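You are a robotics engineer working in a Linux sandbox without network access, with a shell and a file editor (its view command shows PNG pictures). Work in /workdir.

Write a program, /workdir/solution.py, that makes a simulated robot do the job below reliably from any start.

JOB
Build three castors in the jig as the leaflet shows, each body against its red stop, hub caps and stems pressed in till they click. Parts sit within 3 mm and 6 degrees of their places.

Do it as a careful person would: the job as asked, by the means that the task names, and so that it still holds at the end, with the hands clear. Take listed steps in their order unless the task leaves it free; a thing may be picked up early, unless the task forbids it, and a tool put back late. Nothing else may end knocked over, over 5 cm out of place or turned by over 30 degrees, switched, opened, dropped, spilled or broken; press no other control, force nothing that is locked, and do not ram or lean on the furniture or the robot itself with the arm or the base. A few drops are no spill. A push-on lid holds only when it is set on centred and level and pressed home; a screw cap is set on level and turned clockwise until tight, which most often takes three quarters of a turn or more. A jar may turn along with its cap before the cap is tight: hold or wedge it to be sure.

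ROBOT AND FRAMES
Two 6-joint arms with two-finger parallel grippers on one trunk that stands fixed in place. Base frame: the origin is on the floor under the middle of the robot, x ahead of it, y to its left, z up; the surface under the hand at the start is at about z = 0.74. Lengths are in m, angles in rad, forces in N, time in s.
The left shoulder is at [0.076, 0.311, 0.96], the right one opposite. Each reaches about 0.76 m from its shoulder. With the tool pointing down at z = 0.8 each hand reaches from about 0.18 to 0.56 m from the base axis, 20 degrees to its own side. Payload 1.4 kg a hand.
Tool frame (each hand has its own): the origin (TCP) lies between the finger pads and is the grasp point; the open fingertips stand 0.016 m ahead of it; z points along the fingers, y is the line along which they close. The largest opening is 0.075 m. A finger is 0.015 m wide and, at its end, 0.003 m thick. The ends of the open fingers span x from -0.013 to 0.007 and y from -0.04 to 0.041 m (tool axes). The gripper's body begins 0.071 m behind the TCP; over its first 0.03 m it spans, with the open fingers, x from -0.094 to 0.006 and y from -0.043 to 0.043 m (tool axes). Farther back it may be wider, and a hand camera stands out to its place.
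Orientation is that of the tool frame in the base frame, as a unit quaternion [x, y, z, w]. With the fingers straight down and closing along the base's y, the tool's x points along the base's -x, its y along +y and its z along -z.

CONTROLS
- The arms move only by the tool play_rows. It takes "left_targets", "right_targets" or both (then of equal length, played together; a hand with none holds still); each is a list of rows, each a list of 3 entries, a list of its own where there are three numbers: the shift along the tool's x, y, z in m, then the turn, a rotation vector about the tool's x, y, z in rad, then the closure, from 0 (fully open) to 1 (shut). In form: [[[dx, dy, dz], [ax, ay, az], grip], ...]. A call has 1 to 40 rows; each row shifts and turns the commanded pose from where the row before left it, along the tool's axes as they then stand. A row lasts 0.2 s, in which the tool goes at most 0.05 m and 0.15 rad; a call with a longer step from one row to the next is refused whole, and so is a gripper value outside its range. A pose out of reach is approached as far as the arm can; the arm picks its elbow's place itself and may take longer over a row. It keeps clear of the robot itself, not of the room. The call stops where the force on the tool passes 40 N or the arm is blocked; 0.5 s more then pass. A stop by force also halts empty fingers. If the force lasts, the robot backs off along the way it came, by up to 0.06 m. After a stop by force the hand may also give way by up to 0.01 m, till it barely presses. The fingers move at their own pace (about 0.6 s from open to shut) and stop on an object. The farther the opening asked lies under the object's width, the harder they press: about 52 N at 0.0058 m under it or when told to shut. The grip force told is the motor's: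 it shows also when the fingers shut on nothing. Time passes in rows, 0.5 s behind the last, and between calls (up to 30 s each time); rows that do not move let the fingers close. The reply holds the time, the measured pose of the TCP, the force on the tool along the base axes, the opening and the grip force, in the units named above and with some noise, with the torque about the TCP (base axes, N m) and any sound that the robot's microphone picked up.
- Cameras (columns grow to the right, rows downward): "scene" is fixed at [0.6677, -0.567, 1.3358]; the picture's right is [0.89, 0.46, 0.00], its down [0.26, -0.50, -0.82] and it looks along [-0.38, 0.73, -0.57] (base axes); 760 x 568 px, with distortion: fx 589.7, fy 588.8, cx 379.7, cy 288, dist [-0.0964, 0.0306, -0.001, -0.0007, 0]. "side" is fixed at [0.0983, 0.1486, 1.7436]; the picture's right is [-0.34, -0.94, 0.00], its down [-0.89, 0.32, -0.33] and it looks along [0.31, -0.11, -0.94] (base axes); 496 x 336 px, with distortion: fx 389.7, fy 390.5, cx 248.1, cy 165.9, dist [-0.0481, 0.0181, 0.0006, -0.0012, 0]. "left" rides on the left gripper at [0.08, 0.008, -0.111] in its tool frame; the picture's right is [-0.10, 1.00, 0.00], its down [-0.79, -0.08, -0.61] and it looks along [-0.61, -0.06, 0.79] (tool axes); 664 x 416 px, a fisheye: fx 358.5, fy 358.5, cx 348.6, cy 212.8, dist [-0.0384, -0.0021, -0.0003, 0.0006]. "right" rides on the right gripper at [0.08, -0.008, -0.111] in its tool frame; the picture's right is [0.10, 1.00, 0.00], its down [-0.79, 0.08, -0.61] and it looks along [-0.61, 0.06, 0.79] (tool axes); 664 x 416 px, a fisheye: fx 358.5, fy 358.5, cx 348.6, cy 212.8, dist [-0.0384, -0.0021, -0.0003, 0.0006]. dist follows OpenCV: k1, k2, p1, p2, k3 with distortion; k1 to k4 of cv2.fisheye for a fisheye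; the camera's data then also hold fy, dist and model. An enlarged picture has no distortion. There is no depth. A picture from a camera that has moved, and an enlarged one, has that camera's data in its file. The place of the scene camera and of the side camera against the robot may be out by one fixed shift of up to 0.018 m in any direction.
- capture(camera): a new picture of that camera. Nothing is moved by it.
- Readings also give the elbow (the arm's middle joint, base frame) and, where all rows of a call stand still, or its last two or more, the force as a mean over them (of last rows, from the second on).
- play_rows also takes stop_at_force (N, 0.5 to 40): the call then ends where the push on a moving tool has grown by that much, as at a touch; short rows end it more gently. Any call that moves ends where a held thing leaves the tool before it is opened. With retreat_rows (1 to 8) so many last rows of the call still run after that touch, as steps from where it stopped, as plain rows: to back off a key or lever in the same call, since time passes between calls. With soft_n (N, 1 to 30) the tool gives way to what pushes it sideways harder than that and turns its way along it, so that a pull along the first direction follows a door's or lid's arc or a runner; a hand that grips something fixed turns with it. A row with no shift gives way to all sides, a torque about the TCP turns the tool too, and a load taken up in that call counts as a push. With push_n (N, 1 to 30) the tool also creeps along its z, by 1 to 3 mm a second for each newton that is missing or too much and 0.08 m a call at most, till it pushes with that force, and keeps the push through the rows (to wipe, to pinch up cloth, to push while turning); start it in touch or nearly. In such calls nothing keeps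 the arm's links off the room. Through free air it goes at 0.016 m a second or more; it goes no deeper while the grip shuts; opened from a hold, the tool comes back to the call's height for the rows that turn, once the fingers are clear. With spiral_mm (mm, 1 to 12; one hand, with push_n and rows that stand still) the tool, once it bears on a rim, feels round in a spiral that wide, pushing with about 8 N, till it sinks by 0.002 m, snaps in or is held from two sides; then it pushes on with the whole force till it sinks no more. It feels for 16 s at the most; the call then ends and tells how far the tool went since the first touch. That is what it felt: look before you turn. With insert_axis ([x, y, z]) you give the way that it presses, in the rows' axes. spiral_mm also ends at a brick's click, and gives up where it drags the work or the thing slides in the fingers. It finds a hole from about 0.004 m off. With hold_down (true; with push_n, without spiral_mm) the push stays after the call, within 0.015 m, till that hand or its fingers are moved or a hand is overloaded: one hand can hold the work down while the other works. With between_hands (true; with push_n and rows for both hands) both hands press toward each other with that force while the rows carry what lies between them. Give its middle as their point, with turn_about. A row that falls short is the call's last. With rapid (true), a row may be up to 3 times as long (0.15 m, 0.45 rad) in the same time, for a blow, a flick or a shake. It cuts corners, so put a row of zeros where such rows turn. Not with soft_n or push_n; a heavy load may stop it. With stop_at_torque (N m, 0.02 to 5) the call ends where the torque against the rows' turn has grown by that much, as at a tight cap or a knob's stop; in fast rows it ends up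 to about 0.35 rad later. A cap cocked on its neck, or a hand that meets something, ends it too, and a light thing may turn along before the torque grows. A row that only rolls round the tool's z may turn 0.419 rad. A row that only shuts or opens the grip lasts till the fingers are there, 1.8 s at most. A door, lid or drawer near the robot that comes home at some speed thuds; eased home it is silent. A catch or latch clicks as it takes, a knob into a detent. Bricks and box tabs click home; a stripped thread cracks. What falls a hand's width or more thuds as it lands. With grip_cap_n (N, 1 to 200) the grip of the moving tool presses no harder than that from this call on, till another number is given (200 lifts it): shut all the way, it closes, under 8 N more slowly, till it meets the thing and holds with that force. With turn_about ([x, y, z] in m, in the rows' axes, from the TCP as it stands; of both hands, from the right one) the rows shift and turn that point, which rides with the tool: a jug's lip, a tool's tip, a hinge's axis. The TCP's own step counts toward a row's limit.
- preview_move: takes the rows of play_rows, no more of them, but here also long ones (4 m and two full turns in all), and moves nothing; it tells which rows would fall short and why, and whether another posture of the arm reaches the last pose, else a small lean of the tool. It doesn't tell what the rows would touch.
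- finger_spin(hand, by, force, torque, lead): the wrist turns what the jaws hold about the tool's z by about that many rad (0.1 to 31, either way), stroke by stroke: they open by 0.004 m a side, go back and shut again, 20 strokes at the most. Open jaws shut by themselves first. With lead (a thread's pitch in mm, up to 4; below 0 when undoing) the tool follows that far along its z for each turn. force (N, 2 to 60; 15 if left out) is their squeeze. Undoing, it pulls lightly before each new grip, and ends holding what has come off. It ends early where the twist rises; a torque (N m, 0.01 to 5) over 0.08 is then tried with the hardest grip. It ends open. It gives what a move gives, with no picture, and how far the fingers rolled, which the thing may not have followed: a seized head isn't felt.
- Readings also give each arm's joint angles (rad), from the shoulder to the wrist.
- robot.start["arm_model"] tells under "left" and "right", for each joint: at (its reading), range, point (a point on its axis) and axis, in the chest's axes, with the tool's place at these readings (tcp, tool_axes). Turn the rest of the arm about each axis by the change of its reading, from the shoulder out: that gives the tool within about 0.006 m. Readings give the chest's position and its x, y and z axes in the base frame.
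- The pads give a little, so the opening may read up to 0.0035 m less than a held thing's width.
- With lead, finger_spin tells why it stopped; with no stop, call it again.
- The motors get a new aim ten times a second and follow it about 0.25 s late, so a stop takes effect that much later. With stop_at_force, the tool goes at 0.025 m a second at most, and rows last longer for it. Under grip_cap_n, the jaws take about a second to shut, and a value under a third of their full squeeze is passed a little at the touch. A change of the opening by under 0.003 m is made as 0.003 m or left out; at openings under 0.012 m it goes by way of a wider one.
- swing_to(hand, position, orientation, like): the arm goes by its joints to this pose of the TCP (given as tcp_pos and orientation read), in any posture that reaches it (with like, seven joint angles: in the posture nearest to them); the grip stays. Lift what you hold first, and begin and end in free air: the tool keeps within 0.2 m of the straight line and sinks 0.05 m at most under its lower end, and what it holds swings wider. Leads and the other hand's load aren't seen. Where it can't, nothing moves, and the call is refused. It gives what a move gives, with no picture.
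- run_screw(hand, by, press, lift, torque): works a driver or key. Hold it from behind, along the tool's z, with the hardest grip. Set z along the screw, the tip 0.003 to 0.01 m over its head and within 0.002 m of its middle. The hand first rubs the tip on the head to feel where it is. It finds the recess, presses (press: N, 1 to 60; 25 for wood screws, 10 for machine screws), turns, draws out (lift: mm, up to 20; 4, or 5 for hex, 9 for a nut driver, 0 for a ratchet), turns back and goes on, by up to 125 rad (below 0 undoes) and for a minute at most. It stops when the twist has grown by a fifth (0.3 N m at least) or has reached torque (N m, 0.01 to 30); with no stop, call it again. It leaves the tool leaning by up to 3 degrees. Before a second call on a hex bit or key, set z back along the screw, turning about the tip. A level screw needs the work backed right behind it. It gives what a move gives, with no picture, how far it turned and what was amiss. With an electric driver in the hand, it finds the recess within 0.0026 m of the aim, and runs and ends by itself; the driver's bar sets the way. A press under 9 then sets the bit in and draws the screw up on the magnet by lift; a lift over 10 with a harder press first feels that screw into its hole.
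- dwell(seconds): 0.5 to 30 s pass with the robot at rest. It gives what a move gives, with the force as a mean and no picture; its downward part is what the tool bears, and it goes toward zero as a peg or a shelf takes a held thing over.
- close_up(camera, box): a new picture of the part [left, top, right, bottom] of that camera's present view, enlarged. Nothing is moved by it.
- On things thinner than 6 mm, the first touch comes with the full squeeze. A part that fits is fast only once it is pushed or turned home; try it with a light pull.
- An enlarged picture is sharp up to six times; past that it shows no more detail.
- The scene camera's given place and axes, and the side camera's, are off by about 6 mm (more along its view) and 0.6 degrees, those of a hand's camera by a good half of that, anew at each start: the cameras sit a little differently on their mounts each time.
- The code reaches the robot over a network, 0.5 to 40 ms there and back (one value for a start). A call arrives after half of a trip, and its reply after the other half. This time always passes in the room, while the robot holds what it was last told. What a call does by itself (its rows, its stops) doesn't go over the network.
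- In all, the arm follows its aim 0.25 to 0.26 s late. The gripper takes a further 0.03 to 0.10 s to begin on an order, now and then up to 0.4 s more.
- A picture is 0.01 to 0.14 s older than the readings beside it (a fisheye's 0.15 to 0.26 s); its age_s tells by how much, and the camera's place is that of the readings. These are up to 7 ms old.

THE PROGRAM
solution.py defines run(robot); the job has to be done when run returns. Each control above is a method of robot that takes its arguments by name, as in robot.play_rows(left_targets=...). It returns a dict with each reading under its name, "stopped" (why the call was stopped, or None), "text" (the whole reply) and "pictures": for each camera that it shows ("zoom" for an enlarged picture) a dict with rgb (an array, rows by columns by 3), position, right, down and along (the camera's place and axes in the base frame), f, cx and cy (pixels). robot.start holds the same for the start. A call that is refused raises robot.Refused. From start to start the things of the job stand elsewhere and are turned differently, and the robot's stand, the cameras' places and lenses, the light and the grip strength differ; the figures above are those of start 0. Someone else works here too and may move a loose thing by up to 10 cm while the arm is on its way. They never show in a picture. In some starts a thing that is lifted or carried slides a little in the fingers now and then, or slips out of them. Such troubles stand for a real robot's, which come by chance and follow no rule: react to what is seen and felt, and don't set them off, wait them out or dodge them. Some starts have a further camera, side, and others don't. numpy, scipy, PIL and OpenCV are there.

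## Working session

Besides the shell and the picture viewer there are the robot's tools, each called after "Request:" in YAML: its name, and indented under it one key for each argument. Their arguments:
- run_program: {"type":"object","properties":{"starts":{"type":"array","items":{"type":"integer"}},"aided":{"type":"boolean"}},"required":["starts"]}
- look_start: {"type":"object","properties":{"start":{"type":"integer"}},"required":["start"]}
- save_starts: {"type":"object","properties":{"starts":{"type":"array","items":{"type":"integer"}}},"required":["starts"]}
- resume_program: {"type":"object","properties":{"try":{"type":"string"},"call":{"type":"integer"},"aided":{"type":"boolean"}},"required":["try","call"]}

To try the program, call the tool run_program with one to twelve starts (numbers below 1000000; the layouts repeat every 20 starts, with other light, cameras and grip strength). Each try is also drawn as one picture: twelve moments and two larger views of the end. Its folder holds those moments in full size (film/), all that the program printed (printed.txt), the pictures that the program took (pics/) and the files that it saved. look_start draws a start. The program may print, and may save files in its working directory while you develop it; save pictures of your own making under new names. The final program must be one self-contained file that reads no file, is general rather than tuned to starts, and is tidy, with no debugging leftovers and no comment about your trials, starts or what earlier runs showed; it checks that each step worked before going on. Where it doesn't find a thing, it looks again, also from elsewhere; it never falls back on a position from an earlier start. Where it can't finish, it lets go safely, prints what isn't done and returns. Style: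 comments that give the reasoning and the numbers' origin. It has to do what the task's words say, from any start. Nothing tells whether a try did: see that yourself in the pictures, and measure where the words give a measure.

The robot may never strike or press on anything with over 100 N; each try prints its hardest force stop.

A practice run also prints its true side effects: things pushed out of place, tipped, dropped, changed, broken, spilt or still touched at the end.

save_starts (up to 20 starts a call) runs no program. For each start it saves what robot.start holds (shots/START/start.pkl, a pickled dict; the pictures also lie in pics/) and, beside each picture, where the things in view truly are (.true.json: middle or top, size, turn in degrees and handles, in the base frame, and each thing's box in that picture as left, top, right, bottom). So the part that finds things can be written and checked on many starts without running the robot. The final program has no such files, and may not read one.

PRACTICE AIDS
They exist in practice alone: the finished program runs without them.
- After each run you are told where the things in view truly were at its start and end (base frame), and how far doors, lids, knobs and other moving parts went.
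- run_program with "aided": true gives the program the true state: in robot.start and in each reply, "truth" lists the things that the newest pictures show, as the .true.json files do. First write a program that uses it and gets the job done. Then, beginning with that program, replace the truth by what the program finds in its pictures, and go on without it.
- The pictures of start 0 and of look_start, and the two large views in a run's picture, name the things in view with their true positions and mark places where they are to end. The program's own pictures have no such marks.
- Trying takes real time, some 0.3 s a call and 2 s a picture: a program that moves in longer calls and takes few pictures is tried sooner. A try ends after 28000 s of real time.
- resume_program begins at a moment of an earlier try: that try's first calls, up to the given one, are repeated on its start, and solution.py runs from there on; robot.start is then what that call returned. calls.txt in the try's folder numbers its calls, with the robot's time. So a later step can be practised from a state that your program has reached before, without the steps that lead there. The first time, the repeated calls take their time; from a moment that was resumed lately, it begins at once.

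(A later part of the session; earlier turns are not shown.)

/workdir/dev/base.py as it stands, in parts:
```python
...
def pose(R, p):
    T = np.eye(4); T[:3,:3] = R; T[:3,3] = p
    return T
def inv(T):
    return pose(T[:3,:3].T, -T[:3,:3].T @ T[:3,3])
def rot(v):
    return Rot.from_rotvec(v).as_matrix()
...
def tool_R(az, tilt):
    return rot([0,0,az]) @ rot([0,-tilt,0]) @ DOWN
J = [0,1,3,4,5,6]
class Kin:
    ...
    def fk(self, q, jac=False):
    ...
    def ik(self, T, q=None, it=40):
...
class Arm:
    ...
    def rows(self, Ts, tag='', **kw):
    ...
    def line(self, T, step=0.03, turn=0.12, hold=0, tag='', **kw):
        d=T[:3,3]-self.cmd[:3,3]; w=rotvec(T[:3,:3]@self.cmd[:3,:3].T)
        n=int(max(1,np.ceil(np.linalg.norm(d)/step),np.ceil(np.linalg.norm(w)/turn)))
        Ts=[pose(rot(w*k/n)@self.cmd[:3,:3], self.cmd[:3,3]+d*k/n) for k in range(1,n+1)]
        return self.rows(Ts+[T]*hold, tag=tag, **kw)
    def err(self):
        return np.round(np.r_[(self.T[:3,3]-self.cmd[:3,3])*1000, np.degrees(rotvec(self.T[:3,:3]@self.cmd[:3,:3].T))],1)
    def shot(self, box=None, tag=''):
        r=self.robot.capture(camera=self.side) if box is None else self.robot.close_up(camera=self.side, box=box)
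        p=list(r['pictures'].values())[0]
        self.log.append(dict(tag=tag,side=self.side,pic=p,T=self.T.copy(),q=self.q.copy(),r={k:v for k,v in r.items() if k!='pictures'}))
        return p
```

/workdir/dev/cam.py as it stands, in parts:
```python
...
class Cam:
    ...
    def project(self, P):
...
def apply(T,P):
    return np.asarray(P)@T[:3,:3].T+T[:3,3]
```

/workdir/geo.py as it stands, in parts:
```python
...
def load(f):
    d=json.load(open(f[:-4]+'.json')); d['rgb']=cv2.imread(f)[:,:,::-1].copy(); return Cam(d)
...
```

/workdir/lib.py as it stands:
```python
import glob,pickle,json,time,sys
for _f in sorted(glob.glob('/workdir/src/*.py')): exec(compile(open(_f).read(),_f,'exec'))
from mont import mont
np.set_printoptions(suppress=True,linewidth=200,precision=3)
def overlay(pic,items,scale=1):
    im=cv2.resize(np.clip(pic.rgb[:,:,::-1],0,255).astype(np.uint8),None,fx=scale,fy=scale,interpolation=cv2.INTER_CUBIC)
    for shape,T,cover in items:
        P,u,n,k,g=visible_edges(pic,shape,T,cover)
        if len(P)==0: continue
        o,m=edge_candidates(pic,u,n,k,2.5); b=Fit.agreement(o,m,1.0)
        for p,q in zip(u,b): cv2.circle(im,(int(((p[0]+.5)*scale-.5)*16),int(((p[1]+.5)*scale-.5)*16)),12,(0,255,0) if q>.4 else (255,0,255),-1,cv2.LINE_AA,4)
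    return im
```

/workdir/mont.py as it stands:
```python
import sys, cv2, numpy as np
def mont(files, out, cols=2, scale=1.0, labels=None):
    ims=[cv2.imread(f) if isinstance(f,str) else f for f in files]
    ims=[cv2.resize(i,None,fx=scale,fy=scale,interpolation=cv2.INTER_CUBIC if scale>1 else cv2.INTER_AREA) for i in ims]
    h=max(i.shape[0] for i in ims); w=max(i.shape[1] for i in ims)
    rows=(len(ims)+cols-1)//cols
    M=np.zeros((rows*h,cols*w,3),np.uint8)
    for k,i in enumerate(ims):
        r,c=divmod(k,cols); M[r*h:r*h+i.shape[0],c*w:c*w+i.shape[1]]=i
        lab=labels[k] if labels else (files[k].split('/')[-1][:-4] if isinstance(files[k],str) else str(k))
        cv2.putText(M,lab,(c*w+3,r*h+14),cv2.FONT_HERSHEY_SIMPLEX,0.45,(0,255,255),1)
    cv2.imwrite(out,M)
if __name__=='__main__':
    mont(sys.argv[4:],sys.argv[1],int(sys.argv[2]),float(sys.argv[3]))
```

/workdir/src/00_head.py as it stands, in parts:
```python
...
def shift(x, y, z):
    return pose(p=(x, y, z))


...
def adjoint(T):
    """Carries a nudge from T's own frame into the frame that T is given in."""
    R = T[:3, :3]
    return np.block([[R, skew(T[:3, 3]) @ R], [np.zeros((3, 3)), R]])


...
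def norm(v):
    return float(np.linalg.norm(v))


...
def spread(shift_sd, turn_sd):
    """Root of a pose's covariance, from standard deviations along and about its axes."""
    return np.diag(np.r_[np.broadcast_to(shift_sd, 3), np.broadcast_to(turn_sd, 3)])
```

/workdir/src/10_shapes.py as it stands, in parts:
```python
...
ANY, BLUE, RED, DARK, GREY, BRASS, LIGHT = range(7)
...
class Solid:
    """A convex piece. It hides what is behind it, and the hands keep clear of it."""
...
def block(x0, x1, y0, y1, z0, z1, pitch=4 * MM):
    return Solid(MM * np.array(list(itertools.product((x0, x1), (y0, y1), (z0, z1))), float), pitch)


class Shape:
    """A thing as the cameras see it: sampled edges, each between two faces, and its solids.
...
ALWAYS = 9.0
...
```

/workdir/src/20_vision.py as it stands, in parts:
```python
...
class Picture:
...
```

View /workdir/start0/pics/000_scene.png

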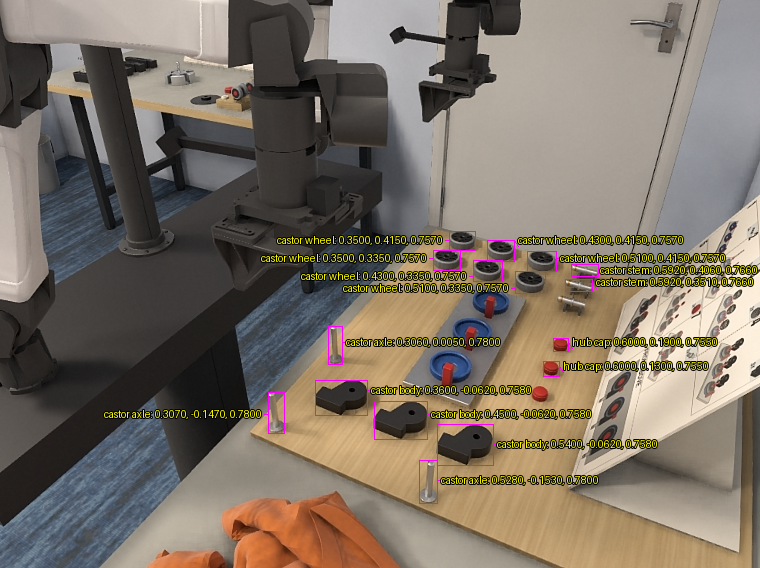

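```bash
cd /workdir && ls runs/004_start0/pics | tr '\n' ' '; ls runs; python3 - <<'E'
import pickle
s=pickle.load(open('shots/0/start.pkl','rb'))
print(s.keys()); print(s['arm_model']['left']); print(s['text'][:1500])
E
```

```text
000_left.json 000_left.png 000_right.json 000_right.png 000_scene.json 000_scene.png 000_side.json 000_side.png 002_left.json 002_left.png 004_left.json 004_left.png 005_zoom.json 005_zoom.png 006_zoom.json 006_zoom.png 009_left.json 009_left.png 011_left.json 011_left.png 013_left.json 013_left.png 014_zoom.json 014_zoom.png 015_zoom.json 015_zoom.png 018_left.json 018_left.png 019_zoom.json 019_zoom.png 021_left.json 021_left.png 022_zoom.json 022_zoom.png 025_left.json 025_left.png 027_left.json 027_left.png 028_zoom.json 028_zoom.png 030_left.json 030_left.png 033_left.json 033_left.png 035_left.json 035_left.png 037_left.json 037_left.png 038_zoom.json 038_zoom.png 039_zoom.json 039_zoom.png 042_left.json 042_left.png 044_left.json 044_left.png 045_zoom.json 045_zoom.png 047_left.json 047_left.png 002_start0
003_start0
004_start0
005_start0
006_start0
006_start14
006_start5
dict_keys(['stopped', 'text', 'time_s', 'left_tcp_pos', 'left_orientation', 'left_force', 'left_ft_torque', 'left_opening', 'left_finger_force', 'left_joint angles', 'left_elbow', 'right_tcp_pos', 'right_orientation', 'right_force', 'right_ft_torque', 'right_opening', 'right_finger_force', 'right_joint angles', 'right_elbow', 'chest position', 'chest axes', 'pictures', 'arm_model'])
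{'at': [-0.61331, 0.085, 0.0, 1.68285, 1.36747, 1.58197, -0.60982], 'range': [[-2.58309, 3.01942], [-1.53589, 2.05949], [0.0, 0.0], [0.03491, 3.05433], [-1.53589, 1.53589], [0.03491, 3.10669], [-2.05949, 2.05949]], 'point': [[0.06, 0.3, -0.0409], [0.0764, 0.3115, 0.0], [0.0764, 0.3115, 0.0], [0.0947, 0.3244, 0.263], [0.3008, 0.4694, 0.2739], [0.3335, 0.4924, 0.2001], [0.3011, 0.4702, 0.1646]], 'axis': [[0.0, 0.0, -1.0], [-0.5755, 0.8178, 0.0], [0.0, 0.0, 0.0], [-0.5755, 0.8178, 0.0], [-0.5755, 0.8178, 0.0], [0.8178, 0.5755, 0.0062], [0.0014, -0.0127, 0.9999]], 'slides': [False, False, False, False, False, False, False], 'tcp': [0.2569, 0.4717, 0.0337], 'tool_axes': [[-1.0, -0.0035, 0.0013], [-0.0035, 0.9999, 0.0127], [-0.0014, 0.0127, -0.9999]]}
time_s: 0.0
left_tcp_pos: [0.2569, 0.4716, 0.9938]
left_orientation: [-0.002, 1.0, 0.006, -0.001]
left_force: [0.6, 0.2, 0.1]
left_ft_torque: [0.0, 0.0, 0.02]
left_opening: 0.075
left_finger_force: 0.1
left_joint angles: [-0.613, 0.086, 0.0, 1.682, 1.367, 1.581, -0.609]
left_elbow: [0.095, 0.3239, 1.2232]
right_tcp_pos: [0.3063, -0.1326, 1.0028]
right_orientation: [-0.001, 1.0, 0.001, 0.002]
right_force: [0.4, -0.6, 0.1]
right_ft_torque: [0.0, 0.0, -0.02]
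right_opening: 0.075
right_finger_force: 0.1
right_joint angles: [0.524, 0.243, 0.0, 1.461, 1.433, 1.571, 0.52]
right_elbow: [0.1318, -0.258, 1.216]
chest position: [-0.0001, -0.0001, 0.96]
chest axes: [[1.0, 0.0, 0.0], [0.0, 1.0, 0.0], [0.0, 0.0, 1.0]]
```

```bash
cd /workdir && python3 mont.py tmp/m.png 3 0.75 runs/004_start0/pics/{005,006,015,019,038,039}_zoom.png && cat dev/e3.py
```

```text
def run(robot):
    log=[]
    L=Arm(robot,'left',log)
    wide=Cam(robot.start['pictures']['left']); X=inv(L.T)@wide.T
    def zoom(p,r,tag):
        P=apply(inv(L.T@X),p); u=wide.project(P); h=r/np.linalg.norm(P)*358
        L.shot(box=[int(max(0,u[0]-h)),int(max(0,u[1]-h)),int(min(664,u[0]+h)),int(min(416,u[1]+h))],tag=tag)
    def views(p,az,tilt,tag,pts=()):
        L.line(pose(tool_R(az,tilt),p),hold=3,tag=tag)
        if pts: L.shot(tag=tag)
        for q,r in pts: zoom(q,r,tag)
    views([0.43,0.335,0.87],0,0,'x')
    views([0.445,0.335,0.79],0,0,'wheel',[([0.43,0.335,0.76],0.035)])
    views([0.43,0.335,0.79],0,0.5,'wheel',[([0.43,0.335,0.76],0.035)])
    views([0.43,0.335,0.87],0,0,'x')
    views([0.47,0.15,0.87],0,0,'x')
    views([0.49,0.16,0.815],0,0.1,'nest',[([0.47,0.15,0.765],0.05)])
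    views([0.48,0.16,0.815],0,0.6,'nest',[([0.47,0.15,0.765],0.05)])
    views([0.48,0.16,0.86],-1.3,0.0,'x')
    views([0.47,0.15,0.82],-1.3,0.3,'nest',[([0.47,0.15,0.765],0.05)])
    views([0.48,0.16,0.88],0,0.3,'x')
    views([0.57,0.19,0.83],0,0.55,'x')
    views([0.59,0.19,0.785],0,0.55,'cap',[([0.6,0.19,0.755],0.022)])
    views([0.56,0.19,0.87],0,0.5,'x')
    views([0.57,0.35,0.87],0,0.35,'x')
    views([0.585,0.351,0.80],0,0.35,'stem',[([0.592,0.351,0.766],0.03)])
    views([0.55,0.35,0.87],0,0.3,'x')
    views([0.56,0.30,0.85],-1.5,0.0,'x')
    views([0.575,0.28,0.81],-1.2,0.2,'stem',[([0.592,0.296,0.766],0.035)])
    views([0.50,0.30,0.90],0,0.3,'x')
    views([0.44,-0.03,0.90],0,0.2,'x')
    views([0.46,-0.062,0.80],0,0.4,'body',[([0.45,-0.062,0.76],0.045)])
    views([0.44,-0.03,0.90],0,0.2,'x')
    views([0.42,-0.04,0.86],-1.0,0.1,'x')
    views([0.44,-0.07,0.80],-1.0,0.25,'body',[([0.45,-0.062,0.76],0.045)])
    views([0.42,-0.04,0.88],-1.0,0.1,'x')
    views([0.33,0.0,0.88],-0.8,0.3,'x')
    views([0.325,-0.015,0.835],-0.8,0.5,'axle',[([0.306,0.005,0.785],0.045)])
    views([0.33,0.0,0.90],-0.8,0.3,'x')
    for cam,box in (('scene',[415,335,505,400]),('scene',[540,255,630,320]),('scene',[390,450,470,510]),('scene',[430,410,510,470]),('scene',[510,350,590,410])):
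        r=robot.close_up(camera=cam,box=box); log.append(dict(tag='scene',pic=r['pictures']['zoom'],r={'stopped':None}))
    pickle.dump(log,open('log.pkl','wb'))
    print([ (l['tag'],l['r']['stopped']) for l in log if l['r']['stopped']])
```

View /workdir/tmp/m.png

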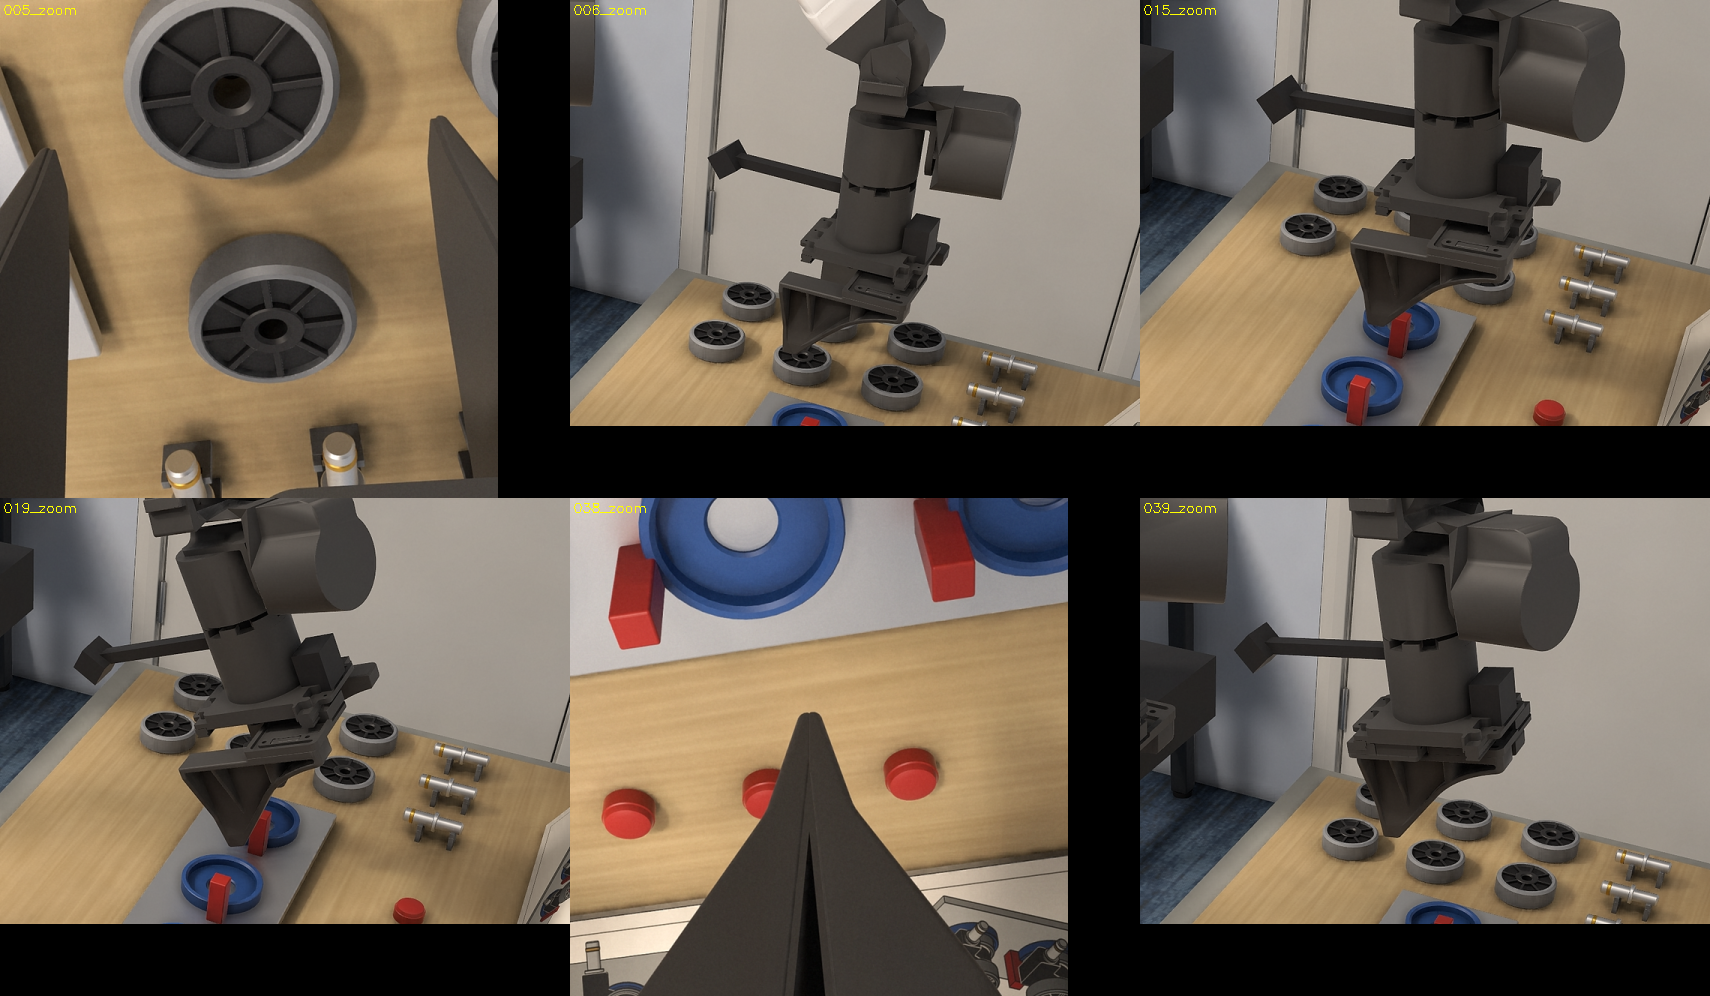

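View /workdir/runs/004_start0/pics/037_left.png

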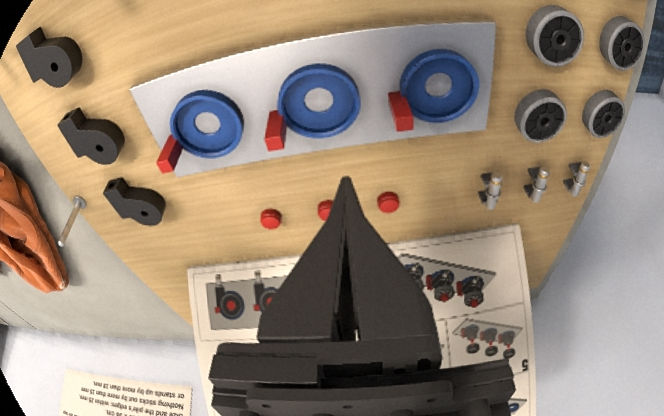

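```bash
cd /workdir && cat > dev/e5.py <<'E'
def run(robot):
    log=[]
    L=Arm(robot,'left',log); R=Arm(robot,'right',log)
    sc=Cam(robot.start['pictures']['scene'])
    def goto(A,T,tag):
        q0,_=A.kin.ik(A.cmd,A.q); q1,ok=A.kin.ik(T,q0)
        if not ok: print('no ik',tag); return False
        n=int(np.abs(q1-q0).max()/0.05)+2
        s=(1-np.cos(np.linspace(0,np.pi,int(n*1.3)+1)[1:]))/2
        A.rows([A.kin.fk(q0+(q1-q0)*k) for k in s]+[T]*3,tag=tag); return True
    def zoom(A,tag,c=(-0.03,0,-0.03),r=0.085):
        P=apply(inv(sc.T)@A.T,c); u=sc.project(P); h=r/np.linalg.norm(P)*590
        r=robot.close_up(camera='scene',box=[int(max(0,u[0]-h)),int(max(0,u[1]-h)),int(min(760,u[0]+h)),int(min(568,u[1]+h))])
        log.append(dict(tag=tag,pic=r['pictures']['zoom'],T=A.T.copy(),r={'stopped':None}))
    p=np.array([0.45,-0.22,1.06]); v=sc.T[:3,3]-p; v/=np.linalg.norm(v)
    down=np.array([0,0,-1.])+v*v[2]; down/=np.linalg.norm(down)
    # side view: tool y along the view
    y=-v; Rs=np.column_stack([np.cross(y,down),y,down])
    x=-v; Rf=np.column_stack([x,np.cross(down,x),down])
    for name,Rm in (('side',Rs),('back',Rf),('half',rot(down*0.7)@Rs),('half2',rot(-down*0.7)@Rs)):
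        if goto(R,pose(Rm,p),name):
            for g in (0.0,1.0):
                R.grip=g; R.rows([R.cmd]*4,tag=name); zoom(R,name)
                if name=='side': zoom(R,name,(0,0,0),0.035)
    R.grip=0
    goto(R,pose(tool_R(-0.3,0),[0.33,-0.38,1.0]),'park')
    for g in (0,0.33,0.75,0.86,1):
        L.grip=g; L.rows([L.cmd]*4,tag='g'); L.shot(tag='own'); print(g,L.r['left_opening'])
    goto(L,pose(tool_R(0,0.1),[0.36,0.18,0.80]),'above')
    T0=L.cmd.copy()
    def at(d,tag,hold=3):
        L.line(pose(T0[:3,:3],T0[:3,3]+np.array(d)*1e-3),step=0.006,hold=hold,tag=tag)
        print(tag,d,np.round((L.T[:3,3]-T0[:3,3])*1e3,1),L.err()[3:],L.r.get('left_mean force'),L.r['left_ft_torque'],L.r['stopped'])
    for z in (-20,-30,-35,-40,-45,-50,-55,-60): at([0,0,z],'press')
    for d in ([10,0,-60],[20,0,-60],[0,0,-60],[0,10,-60],[0,20,-60],[0,0,-60],[0,0,-45],[0,0,-20]): at(d,'side')
    pickle.dump(log,open('log.pkl','wb'))
E
cat dev/base.py dev/cam.py dev/e5.py > solution.py
```

```text
(no output)
```

Request:
run_program:
  starts: [0]

```text
start 0: the program ran to its end; ended at 45 s after 28 calls; force stops 0; side effects: none; picture: runs/007_start0/film.png
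truly, at the start (base frame, m): castor axle middle [0.306, 0.005, 0.78], turned -144.0 degrees; castor wheel middle [0.35, 0.415, 0.757], turned -90.0 degrees; castor wheel middle [0.35, 0.335, 0.757], turned -90.0 degrees; castor body middle [0.36, -0.062, 0.758], turned -90.0 degrees; castor axle middle [0.307, -0.147, 0.78], turned -175.0 degrees; castor wheel middle [0.43, 0.415, 0.757], turned -90.0 degrees; castor wheel middle [0.43, 0.335, 0.757], turned -90.0 degrees; castor body middle [0.45, -0.062, 0.758], turned -90.0 degrees; castor axle middle [0.528, -0.153, 0.78], turned -54.0 degrees; castor wheel middle [0.51, 0.415, 0.757], turned -90.0 degrees; castor wheel middle [0.51, 0.335, 0.757], turned -90.0 degrees; castor body middle [0.54, -0.062, 0.758], turned -90.0 degrees; hub cap middle [0.6, 0.19, 0.755], turned -90.0 degrees; castor stem middle [0.592, 0.406, 0.766], turned -90.0 degrees; hub cap middle [0.6, 0.13, 0.755], turned -90.0 degrees; castor stem middle [0.592, 0.351, 0.766], turned -90.0 degrees
truly, at the end (base frame, m): castor axle middle [0.306, 0.005, 0.78], turned -144.0 degrees; castor wheel middle [0.35, 0.415, 0.757], turned -90.0 degrees; castor wheel middle [0.35, 0.335, 0.757], turned -90.0 degrees; castor body middle [0.36, -0.062, 0.758], turned -90.0 degrees; castor axle middle [0.307, -0.147, 0.78], turned -175.0 degrees; castor wheel middle [0.43, 0.415, 0.757], turned -90.0 degrees; castor wheel middle [0.43, 0.335, 0.757], turned -90.0 degrees; castor body middle [0.45, -0.062, 0.758], turned -90.0 degrees; castor axle middle [0.528, -0.153, 0.78], turned -54.0 degrees; castor wheel middle [0.51, 0.415, 0.757], turned -90.0 degrees; castor wheel middle [0.51, 0.335, 0.757], turned -90.0 degrees; castor body middle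 [0.54, -0.062, 0.758], turned -90.0 degrees; hub cap middle [0.6, 0.19, 0.755], turned -90.0 degrees; castor stem middle [0.592, 0.406, 0.766], turned -90.0 degrees; hub cap middle [0.6, 0.13, 0.755], turned -90.0 degrees; castor stem middle [0.592, 0.351, 0.766], turned -90.0 degrees
no ik side
no ik back
no ik half
no ik half2
0 0.075
0.33 0.0499
0.75 0.0189
0.86 0.011
1 0.0
press [0, 0, -20] [  0.7  -0.5 -16.8] [-0.5 -0.2 -0. ] [-0.04, 0.26, 1.66] [-0.01, 0.02, -0.01] None
press [0, 0, -30] [  1.5  -0.7 -26.4] [-0.5 -0.2 -0. ] [-0.39, 0.28, 1.17] [0.01, 0.04, 0.0] None
press [0, 0, -35] [  0.9  -0.3 -32.2] [-0.5 -0.1 -0. ] [0.31, -0.07, 0.88] [-0.04, 0.04, 0.0] None
press [0, 0, -40] [  1.7  -0.8 -35.1] [-0.5 -0.3 -0. ] [-1.51, 0.93, 4.56] [-0.06, 0.02, -0.01] None
press [0, 0, -45] [  1.7  -0.8 -35.4] [-0.5 -0.3 -0. ] [-1.26, 0.93, 6.46] [-0.02, 0.04, 0.01] None
press [0, 0, -50] [  1.8  -0.9 -35.8] [-0.5 -0.3 -0. ] [-2.05, 1.0, 10.43] [0.0, -0.02, 0.03] None
press [0, 0, -55] [  1.7  -1.1 -36.1] [-0.5 -0.3 -0.1] [-2.72, 1.93, 13.85] [-0.01, 0.01, 0.03] None
press [0, 0, -60] [  1.8  -0.9 -36.4] [-0.3 -0.2 -0.1] [-3.96, 1.84, 16.81] [0.01, 0.03, 0.0] None
side [10, 0, -60] [  3.2   0.3 -36.5] [ 0.2  1.6 -0.3] [-4.71, 1.51, 15.71] [0.06, 0.01, 0.02] None
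side [20, 0, -60] [  4.1   0.2 -36.8] [ 0.4  3.6 -0.4] [-5.62, 1.14, 16.26] [0.07, 0.03, 0.04] None
side [0, 0, -60] [  2.1  -1.1 -36.4] [-0.5  0.6 -0.6] [0.75, 0.78, 17.36] [0.08, 0.16, -0.07] None
side [0, 10, -60] [  2.9   1.4 -36.2] [-1.4  0.2 -0.4] [-0.15, -1.82, 16.41] [0.13, 0.11, 0.01] None
side [0, 20, -60] [  3.1   2.8 -36. ] [-3.5  0.1 -0.4] [-0.38, -3.68, 16.09] [0.13, 0.12, 0.05] None
side [0, 0, -60] [  1.9  -1.  -36.3] [-0.9 -0.  -0.5] [-3.21, 2.24, 17.21] [-0.05, 0.06, -0.02] None
side [0, 0, -45] [  2.   -0.7 -35.4] [-0.9 -0.  -0.5] [-0.18, 1.28, 7.53] [-0.06, 0.03, -0.02] None
side [0, 0, -20] [ -3.    0.3 -25.3] [-0.3  0.8 -0.4] [0.9, 0.19, -1.5] [-0.06, -0.01, -0.02] None
```

```bash
cd /workdir && cat > k1.py <<'E'
exec(open('lib.py').read())
ns={}; exec(open('dev/base.py').read(),ns); Kin=ns['Kin']
log=pickle.load(open('runs/007_start0/log.pkl','rb'))
st=pickle.load(open('shots/0/start.pkl','rb'))
kin=Kin(st['arm_model']['left'],np.array([0,0,.96]))
A=[];B=[]
for l in log:
    if l['tag'] in('press','side') and 'cmd' in l:
        r=l['r']; T=pose(Rotation.from_quat(r['left_orientation']).as_matrix(),r['left_tcp_pos'])
        q=np.array(r['left_joint angles'])[[0,1,3,4,5,6]]; q=kin.ik(T,q)[0]
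        qc=kin.ik(l['cmd'],q)[0]; _,J=kin.fk(q,True)
        tau=-J.T@np.r_[r['left_mean force'],r['left_ft_torque']]
        print(np.round((qc-q)*1e3),tau); A.append(qc-q);B.append(tau)
A=np.array(A);B=np.array(B)
for j in range(6): 
    c=np.polyfit(A[:,j],B[:,j],1); print(j,c,np.std(B[:,j]-np.polyval(c,A[:,j])))
print(log[-1]['r']['text'])
E
python3 k1.py
```

```text
[ 2. 10. -0. -3.  6.  2.] [ 0.063  0.466  0.224 -0.074 -0.004  0.02 ]
[ 3.  9.  3. -6.  6.  2.] [ 0.037  0.229 -0.034 -0.173 -0.005  0.013]
[ 3.  8.  1. -5.  7.  3.] [ 0.016  0.304  0.253  0.037  0.053 -0.008]
[ 2. 14.  3. -8.  6.  2.] [ 0.088  1.053  0.026 -0.497  0.052  0.043]
[  2.  27.   6. -24.   6.   2.] [ 0.138  1.645  0.403 -0.504  0.024  0.026]
[  2.  40.   9. -40.   6.   2.] [ 0.084  2.755  0.783 -0.706  0.058  0.011]
[  1.  53.  11. -56.   6.   3.] [ 0.283  3.586  0.92  -1.019  0.006  0.049]
[  1.  65.  16. -75.   4.   3.] [ 0.077  4.24   0.895 -1.38   0.109  0.077]
[  -4.   62.   14. -103.    6.    2.] [-0.086  3.803  0.406 -1.629  0.133  0.053]
[  -8.   58.   10. -128.   14.   -1.] [-0.287  3.817  0.102 -1.968  0.261  0.016]
[  4.  55.  32. -93.  14.  14.] [ 0.256  5.208  2.814 -0.421  0.01   0.103]
[-10.  54.  36. -86.  23.  -5.] [-0.559  4.948  2.724 -0.328  0.413 -0.097]
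[-16.  56.  33. -73.  58. -15.] [-1.11   4.895  2.823 -0.204  0.797 -0.25 ]
[  6.  64.  17. -76.  16.  13.] [ 0.268  4.468  1.191 -1.259  0.099  0.099]
[  7.  24.  11. -29.  16.  14.] [ 0.345  2.171  0.976 -0.286 -0.036  0.065]
[  2. -14.  -6.   9.  11.   8.] [ 0.144 -0.275  0.103  0.252 -0.043  0.024]
0 [57.348 -0.009] 0.1044668758020114
1 [72.017  0.071] 0.5751714350679452
2 [76.567 -0.017] 0.3282404034520777
3 [11.649 -0.056] 0.396368339635509
4 [14.428 -0.064] 0.09497126142997875
5 [10.409 -0.016] 0.039751147997014256
time_s: 44.6
left_tcp_pos: [0.357, 0.1803, 0.7747]
left_orientation: [0.003, 0.999, -0.003, 0.043]
left_force: [0.2, 0.2, -0.7]
left_mean force: [0.9, 0.19, -1.5]
left_ft_torque: [-0.06, -0.01, -0.02]
left_opening: 0.0
left_finger_force: 40.5
left_joint angles: [0.349, 0.534, 0.0, 2.012, 0.513, 1.593, 0.344]
left_elbow: [0.2049, 0.2471, 1.187]
right_tcp_pos: [0.3303, -0.3801, 0.9982]
right_orientation: [0.15, 0.989, -0.001, -0.003]
right_force: [2.8, -0.6, 0.7]
right_mean force: [1.51, -0.4, 0.57]
right_ft_torque: [0.01, -0.01, -0.05]
right_opening: 0.075
right_finger_force: 0.1
right_joint angles: [-0.29, 0.213, 0.0, 1.518, 1.415, 1.574, 0.014]
right_elbow: [0.1329, -0.3221, 1.2179]
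left joints allow a turn about the tool's z of: [2.443, -1.745]
chest position: [-0.0001, -0.0001, 0.96]
chest axes: [[1.0, 0.0, 0.0], [0.0, 1.0, 0.0], [0.0, 0.0, 1.0]]
```

```bash
cd /workdir && cat > dev/e6.py <<'E'
def run(robot):
    log=[]
    L=Arm(robot,'left',log); R=Arm(robot,'right',log)
    sc=Cam(robot.start['pictures']['scene'])
    def goto(A,T,tag):
        q0,_=A.kin.ik(A.cmd,A.q); q1,ok=A.kin.ik(T,q0)
        if not ok: print('no ik',tag); return False
        n=int(np.abs(q1-q0).max()/0.05)+2
        s=(1-np.cos(np.linspace(0,np.pi,int(n*1.3)+1)[1:]))/2
        A.rows([A.kin.fk(q0+(q1-q0)*k) for k in s]+[T]*3,tag=tag); return True
    def zoom(A,tag,c=(-0.03,0,-0.04),r=0.095):
        P=apply(inv(sc.T)@A.T,c); u=sc.project(P); h=r/np.linalg.norm(P)*590
        r=robot.close_up(camera='scene',box=[int(max(0,u[0]-h)),int(max(0,u[1]-h)),int(min(760,u[0]+h)),int(min(568,u[1]+h))])
        log.append(dict(tag=tag,pic=r['pictures']['zoom'],T=A.T.copy(),r={k:v for k,v in A.r.items() if k!='pictures'}))
    p=np.array([0.50,-0.30,0.99]); v=sc.T[:3,3]-p; v/=np.linalg.norm(v)
    down=np.array([0,0,-1.])+v*v[2]; down/=np.linalg.norm(down)
    y=-v; Rs=np.column_stack([np.cross(y,down),y,down])
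    for name,a in (('side',0),('half',-0.8),('back',-np.pi/2),('half2',-2.35),('side2',np.pi)):
        if goto(R,pose(rot(down*a)@Rs,p),name):
            for g in (0.0,1.0):
                R.grip=g; R.rows([R.cmd]*4,tag=name); zoom(R,name)
                if name[:4] in('side','back') and g: zoom(R,name,(0,0,0),0.04)
    R.grip=0
    goto(R,pose(tool_R(-0.3,0),[0.33,-0.38,1.0]),'park')
    goto(L,pose(tool_R(0,0.0),[0.35,0.2,0.85]),'above')
    for g in (0,0.33,0.75,1):
        L.grip=g; L.rows([L.cmd]*4,tag='g'); L.shot(tag='own'); L.shot(box=[220,110,476,366],tag='own')
    pickle.dump(log,open('log.pkl','wb'))
E
cat dev/base.py dev/cam.py dev/e6.py > solution.py
```

```text
(no output)
```

Request:
run_program:
  starts: [0]

```text
start 0: the program ran to its end; ended at 51 s after 32 calls; force stops 0; side effects: none; picture: runs/008_start0/film.png
truly, at the start (base frame, m): castor axle middle [0.306, 0.005, 0.78], turned -144.0 degrees; castor wheel middle [0.35, 0.415, 0.757], turned -90.0 degrees; castor wheel middle [0.35, 0.335, 0.757], turned -90.0 degrees; castor body middle [0.36, -0.062, 0.758], turned -90.0 degrees; castor axle middle [0.307, -0.147, 0.78], turned -175.0 degrees; castor wheel middle [0.43, 0.415, 0.757], turned -90.0 degrees; castor wheel middle [0.43, 0.335, 0.757], turned -90.0 degrees; castor body middle [0.45, -0.062, 0.758], turned -90.0 degrees; castor axle middle [0.528, -0.153, 0.78], turned -54.0 degrees; castor wheel middle [0.51, 0.415, 0.757], turned -90.0 degrees; castor wheel middle [0.51, 0.335, 0.757], turned -90.0 degrees; castor body middle [0.54, -0.062, 0.758], turned -90.0 degrees; hub cap middle [0.6, 0.19, 0.755], turned -90.0 degrees; castor stem middle [0.592, 0.406, 0.766], turned -90.0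 degrees; hub cap middle [0.6, 0.13, 0.755], turned -90.0 degrees; castor stem middle [0.592, 0.351, 0.766], turned -90.0 degrees
truly, at the end (base frame, m): castor axle middle [0.306, 0.005, 0.78], turned -144.0 degrees; castor wheel middle [0.35, 0.415, 0.757], turned -90.0 degrees; castor wheel middle [0.35, 0.335, 0.757], turned -90.0 degrees; castor body middle [0.36, -0.062, 0.758], turned -90.0 degrees; castor axle middle [0.307, -0.147, 0.78], turned -175.0 degrees; castor wheel middle [0.43, 0.415, 0.757], turned -90.0 degrees; castor wheel middle [0.43, 0.335, 0.757], turned -90.0 degrees; castor body middle [0.45, -0.062, 0.758], turned -90.0 degrees; castor axle middle [0.528, -0.153, 0.78], turned -54.0 degrees; castor wheel middle [0.51, 0.415, 0.757], turned -90.0 degrees; castor wheel middle [0.51, 0.335, 0.757], turned -90.0 degrees; castor body middle [0.54, -0.062, 0.758], turned -90.0 degrees; hub cap middle [0.6, 0.19, 0.755], turned -90.0 degrees; castor stem middle [0.592, 0.406, 0.766], turned -90.0 degrees; hub cap middle [0.6, 0.13, 0.755], turned -90.0 degrees; castor stem middle [0.592, 0.351, 0.766], turned -90.0 degrees
no ik half2
no ik side2
```

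```bash
cd /workdir && cat > f1.py <<'E'
exec(open('lib.py').read())
log=pickle.load(open('runs/008_start0/log.pkl','rb'))
P=[l for l in log if 'pic' in l]
for i,l in enumerate(P): print(i,l['tag'],l['pic']['rgb'].shape, l['pic']['f'])
def g(l): return (255*(l['pic']['rgb'][:,:,::-1]/255.)**0.6).astype(np.uint8)
def fit(im,h=560): return cv2.resize(im,(int(im.shape[1]*h/im.shape[0]),h))
rows=[np.hstack([fit(g(P[i]))[:,:560] for i in r]) for r in ((1,2,0),(5,6,7))]
w=min(r.shape[1] for r in rows)
cv2.imwrite('tmp/m.png',np.vstack([r[:,:w] for r in rows]))
E
python3 f1.py
```

```text
0 side (568, 760, 3) 1386.0
1 side (568, 760, 3) 1391.9
2 side (568, 760, 3) 3280.0
3 half (568, 760, 3) 1451.8
4 half (568, 760, 3) 1452.4
5 back (568, 760, 3) 1468.7
6 back (568, 760, 3) 1475.4
7 back (568, 760, 3) 3274.5
8 own (416, 664, 3) 358.5
9 own (664, 664, 3) 818.9
10 own (416, 664, 3) 358.5
11 own (664, 664, 3) 818.9
12 own (416, 664, 3) 358.5
13 own (664, 664, 3) 818.9
14 own (416, 664, 3) 358.5
15 own (664, 664, 3) 818.9
```

View /workdir/tmp/m.png

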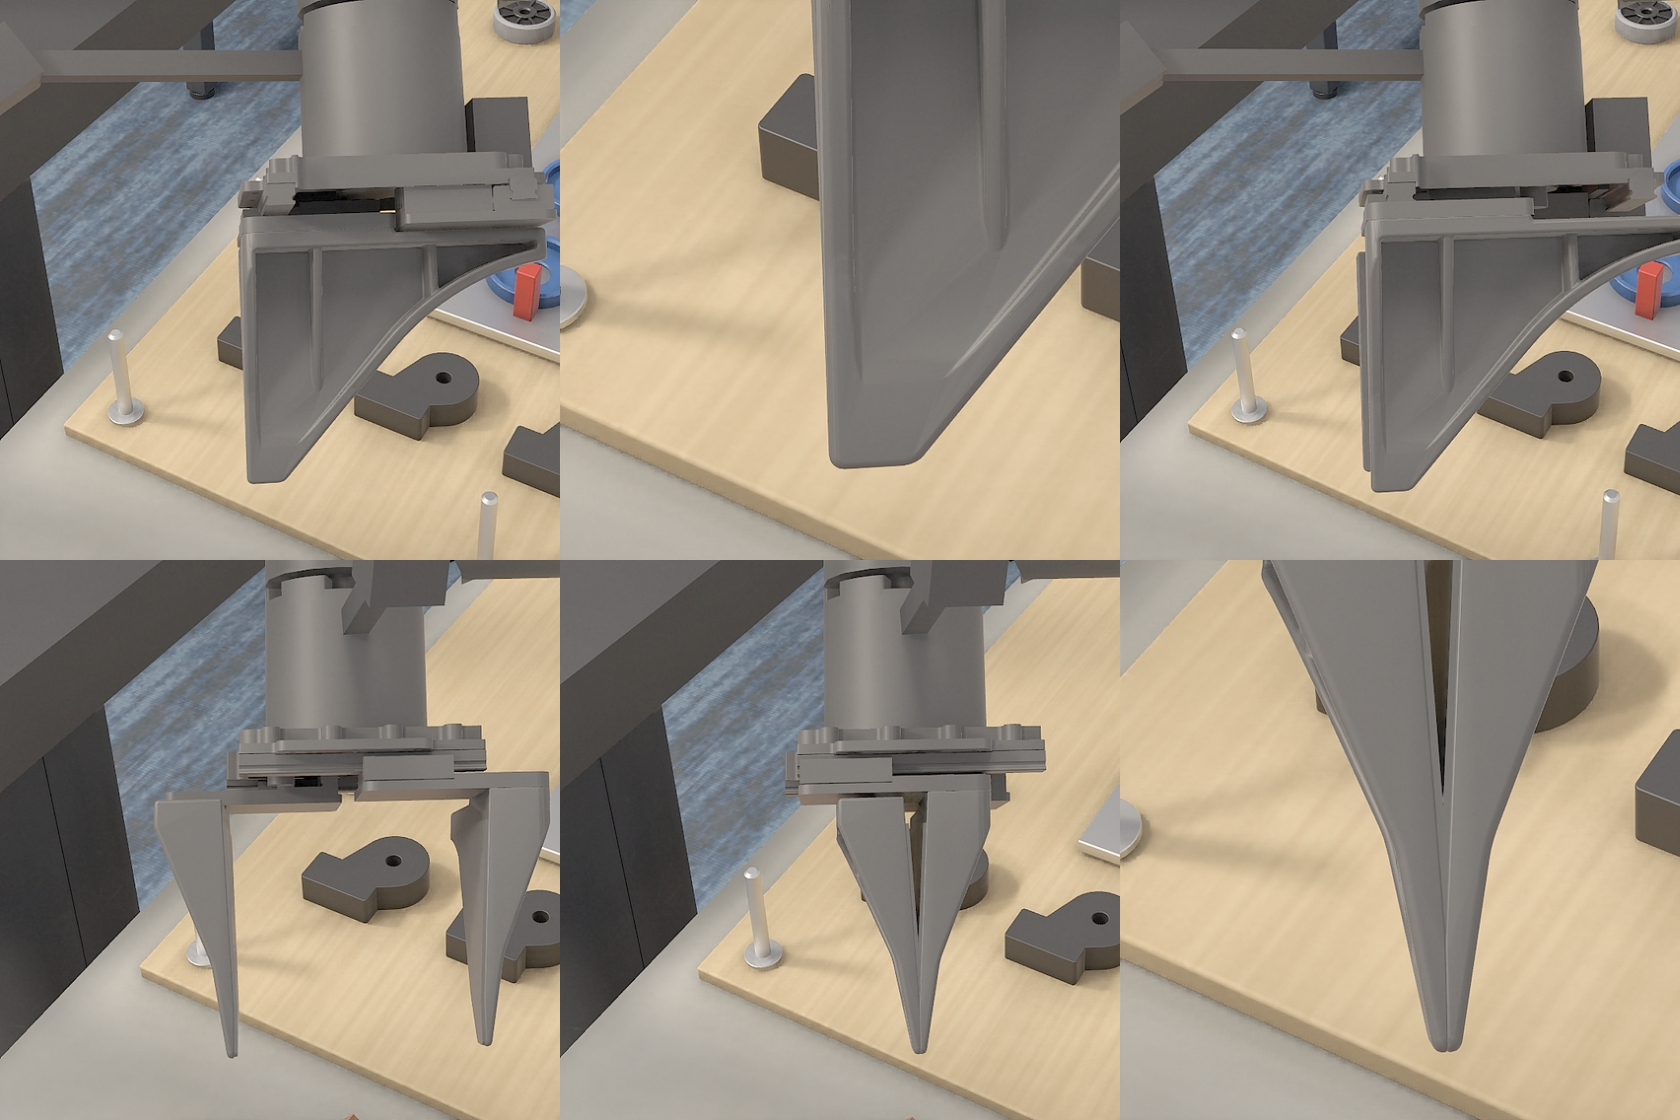

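```bash
cd /workdir && cat >> src/10_shapes.py <<'E'

# A finger's cross-sections in the tool frame: z, x of its back, y of its pad and of its outside (mm).
FINGER = [(16, -6, 0, 2.0), (-13, -32.5, 0.4, 7.5), (-41, -60, 1.8, 18.5), (-71, -94, 2.5, 25)]
FINGER_FRONT = 6
FINGER_TIP = 16 * MM
WIDEST = 75 * MM


def finger_solids(side):
    rings = [[(x, side * y, z) for x in (FINGER_FRONT, back) for y in (pad, outside)] for z, back, pad, outside in FINGER]
    return [Solid(MM * np.array(a + b, float), pitch) for a, b, pitch in zip(rings, rings[1:], (2 * MM, 4 * MM, 6 * MM))]


FINGERS = {side: finger_solids(side) for side in (-1, 1)}
# The slide, the wrist, the camera's boom and the camera (either hand's).
PALM = [block(-96, 8, -43, 43, -93, -71, 8 * MM), block(-125, -13, -33, 33, -250, -93, 15 * MM),
        block(-15, 80, -14, 14, -130, -116, 8 * MM), block(70, 108, -22, 22, -142, -104, 8 * MM)]


def hand_solids(opening):
    """(solid, pose in the tool frame) for the whole hand."""
    return ([(s, shift(0, side * opening / 2, 0)) for side in (-1, 1) for s in FINGERS[side]]
            + [(s, np.eye(4)) for s in PALM])


def open_fingers_shape():
    """The outline of the wide open fingers, by which the camera's true place on the hand is found."""
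    s = Shape('fingers', [])
    for side in (-1, 1):
        at = np.array([0, side * WIDEST / 2 / MM, 0])
        flip = np.array([1, side, 1])
        for a, b, n, face_a, face_b in FINGER_EDGES:
            s.line(at + flip * a, at + flip * b, flip * face_a, flip * face_b, (DARK, ALWAYS), n=n, group=side)
    return s


FINGER_EDGES = [((5.7, 2.2, 14), (5.7, 7.2, -12), 16, (1, 0, 0), (-0.5, 1, 0.2)),
                ((5.7, 8.6, -16), (5.7, 21, -48), 16, (1, 0, 0), (-0.5, 1, 0.4)),
                ((5, 0.3, 15.8), (-5, 0.3, 15.8), 10, (0, -1, 0), (0, 0, 1)),
                ((-7, 0.2, 14.5), (-55, 1.6, -36), 30, (0, -1, 0), (-1, 0, 1))]
OPEN_FINGERS = open_fingers_shape()
E
cat > f2.py <<'E'
exec(open('lib.py').read())
log=pickle.load(open('runs/008_start0/log.pkl','rb'))
P=[l for l in log if 'pic' in l]
l=P[9]; pic=Picture(l['pic']); X=inv(l['T'])@pic.read_pose; print(X)
f=Fit([pic,Picture(P[8]['pic'])],OPEN_FINGERS,inv(X),adjoint(X)@spread(3*MM,.35*DEG))
print(f.share,f.count,gap(X,inv(f.T))*1e3,np.sqrt(np.diag(f.cov))*1e3)
a=overlay(pic,[(OPEN_FINGERS,f.T,())],1.3); b=overlay(Picture(P[8]['pic']),[(OPEN_FINGERS,f.T,())],2.075)[:a.shape[0],300:1150]
cv2.imwrite('tmp/m.png',np.hstack([a,b]))
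E
python3 f2.py
```

```text
[[-0.096 -0.788 -0.608  0.08 ]
 [ 0.995 -0.077 -0.057  0.008]
 [-0.002 -0.61   0.792 -0.112]
 [ 0.     0.     0.     1.   ]]
0.6159122461850292 261 [ 0.904 -0.849 -2.395  9.67  -1.07   3.201] [0.064 0.079 0.136 2.392 2.837 2.82 ]
```

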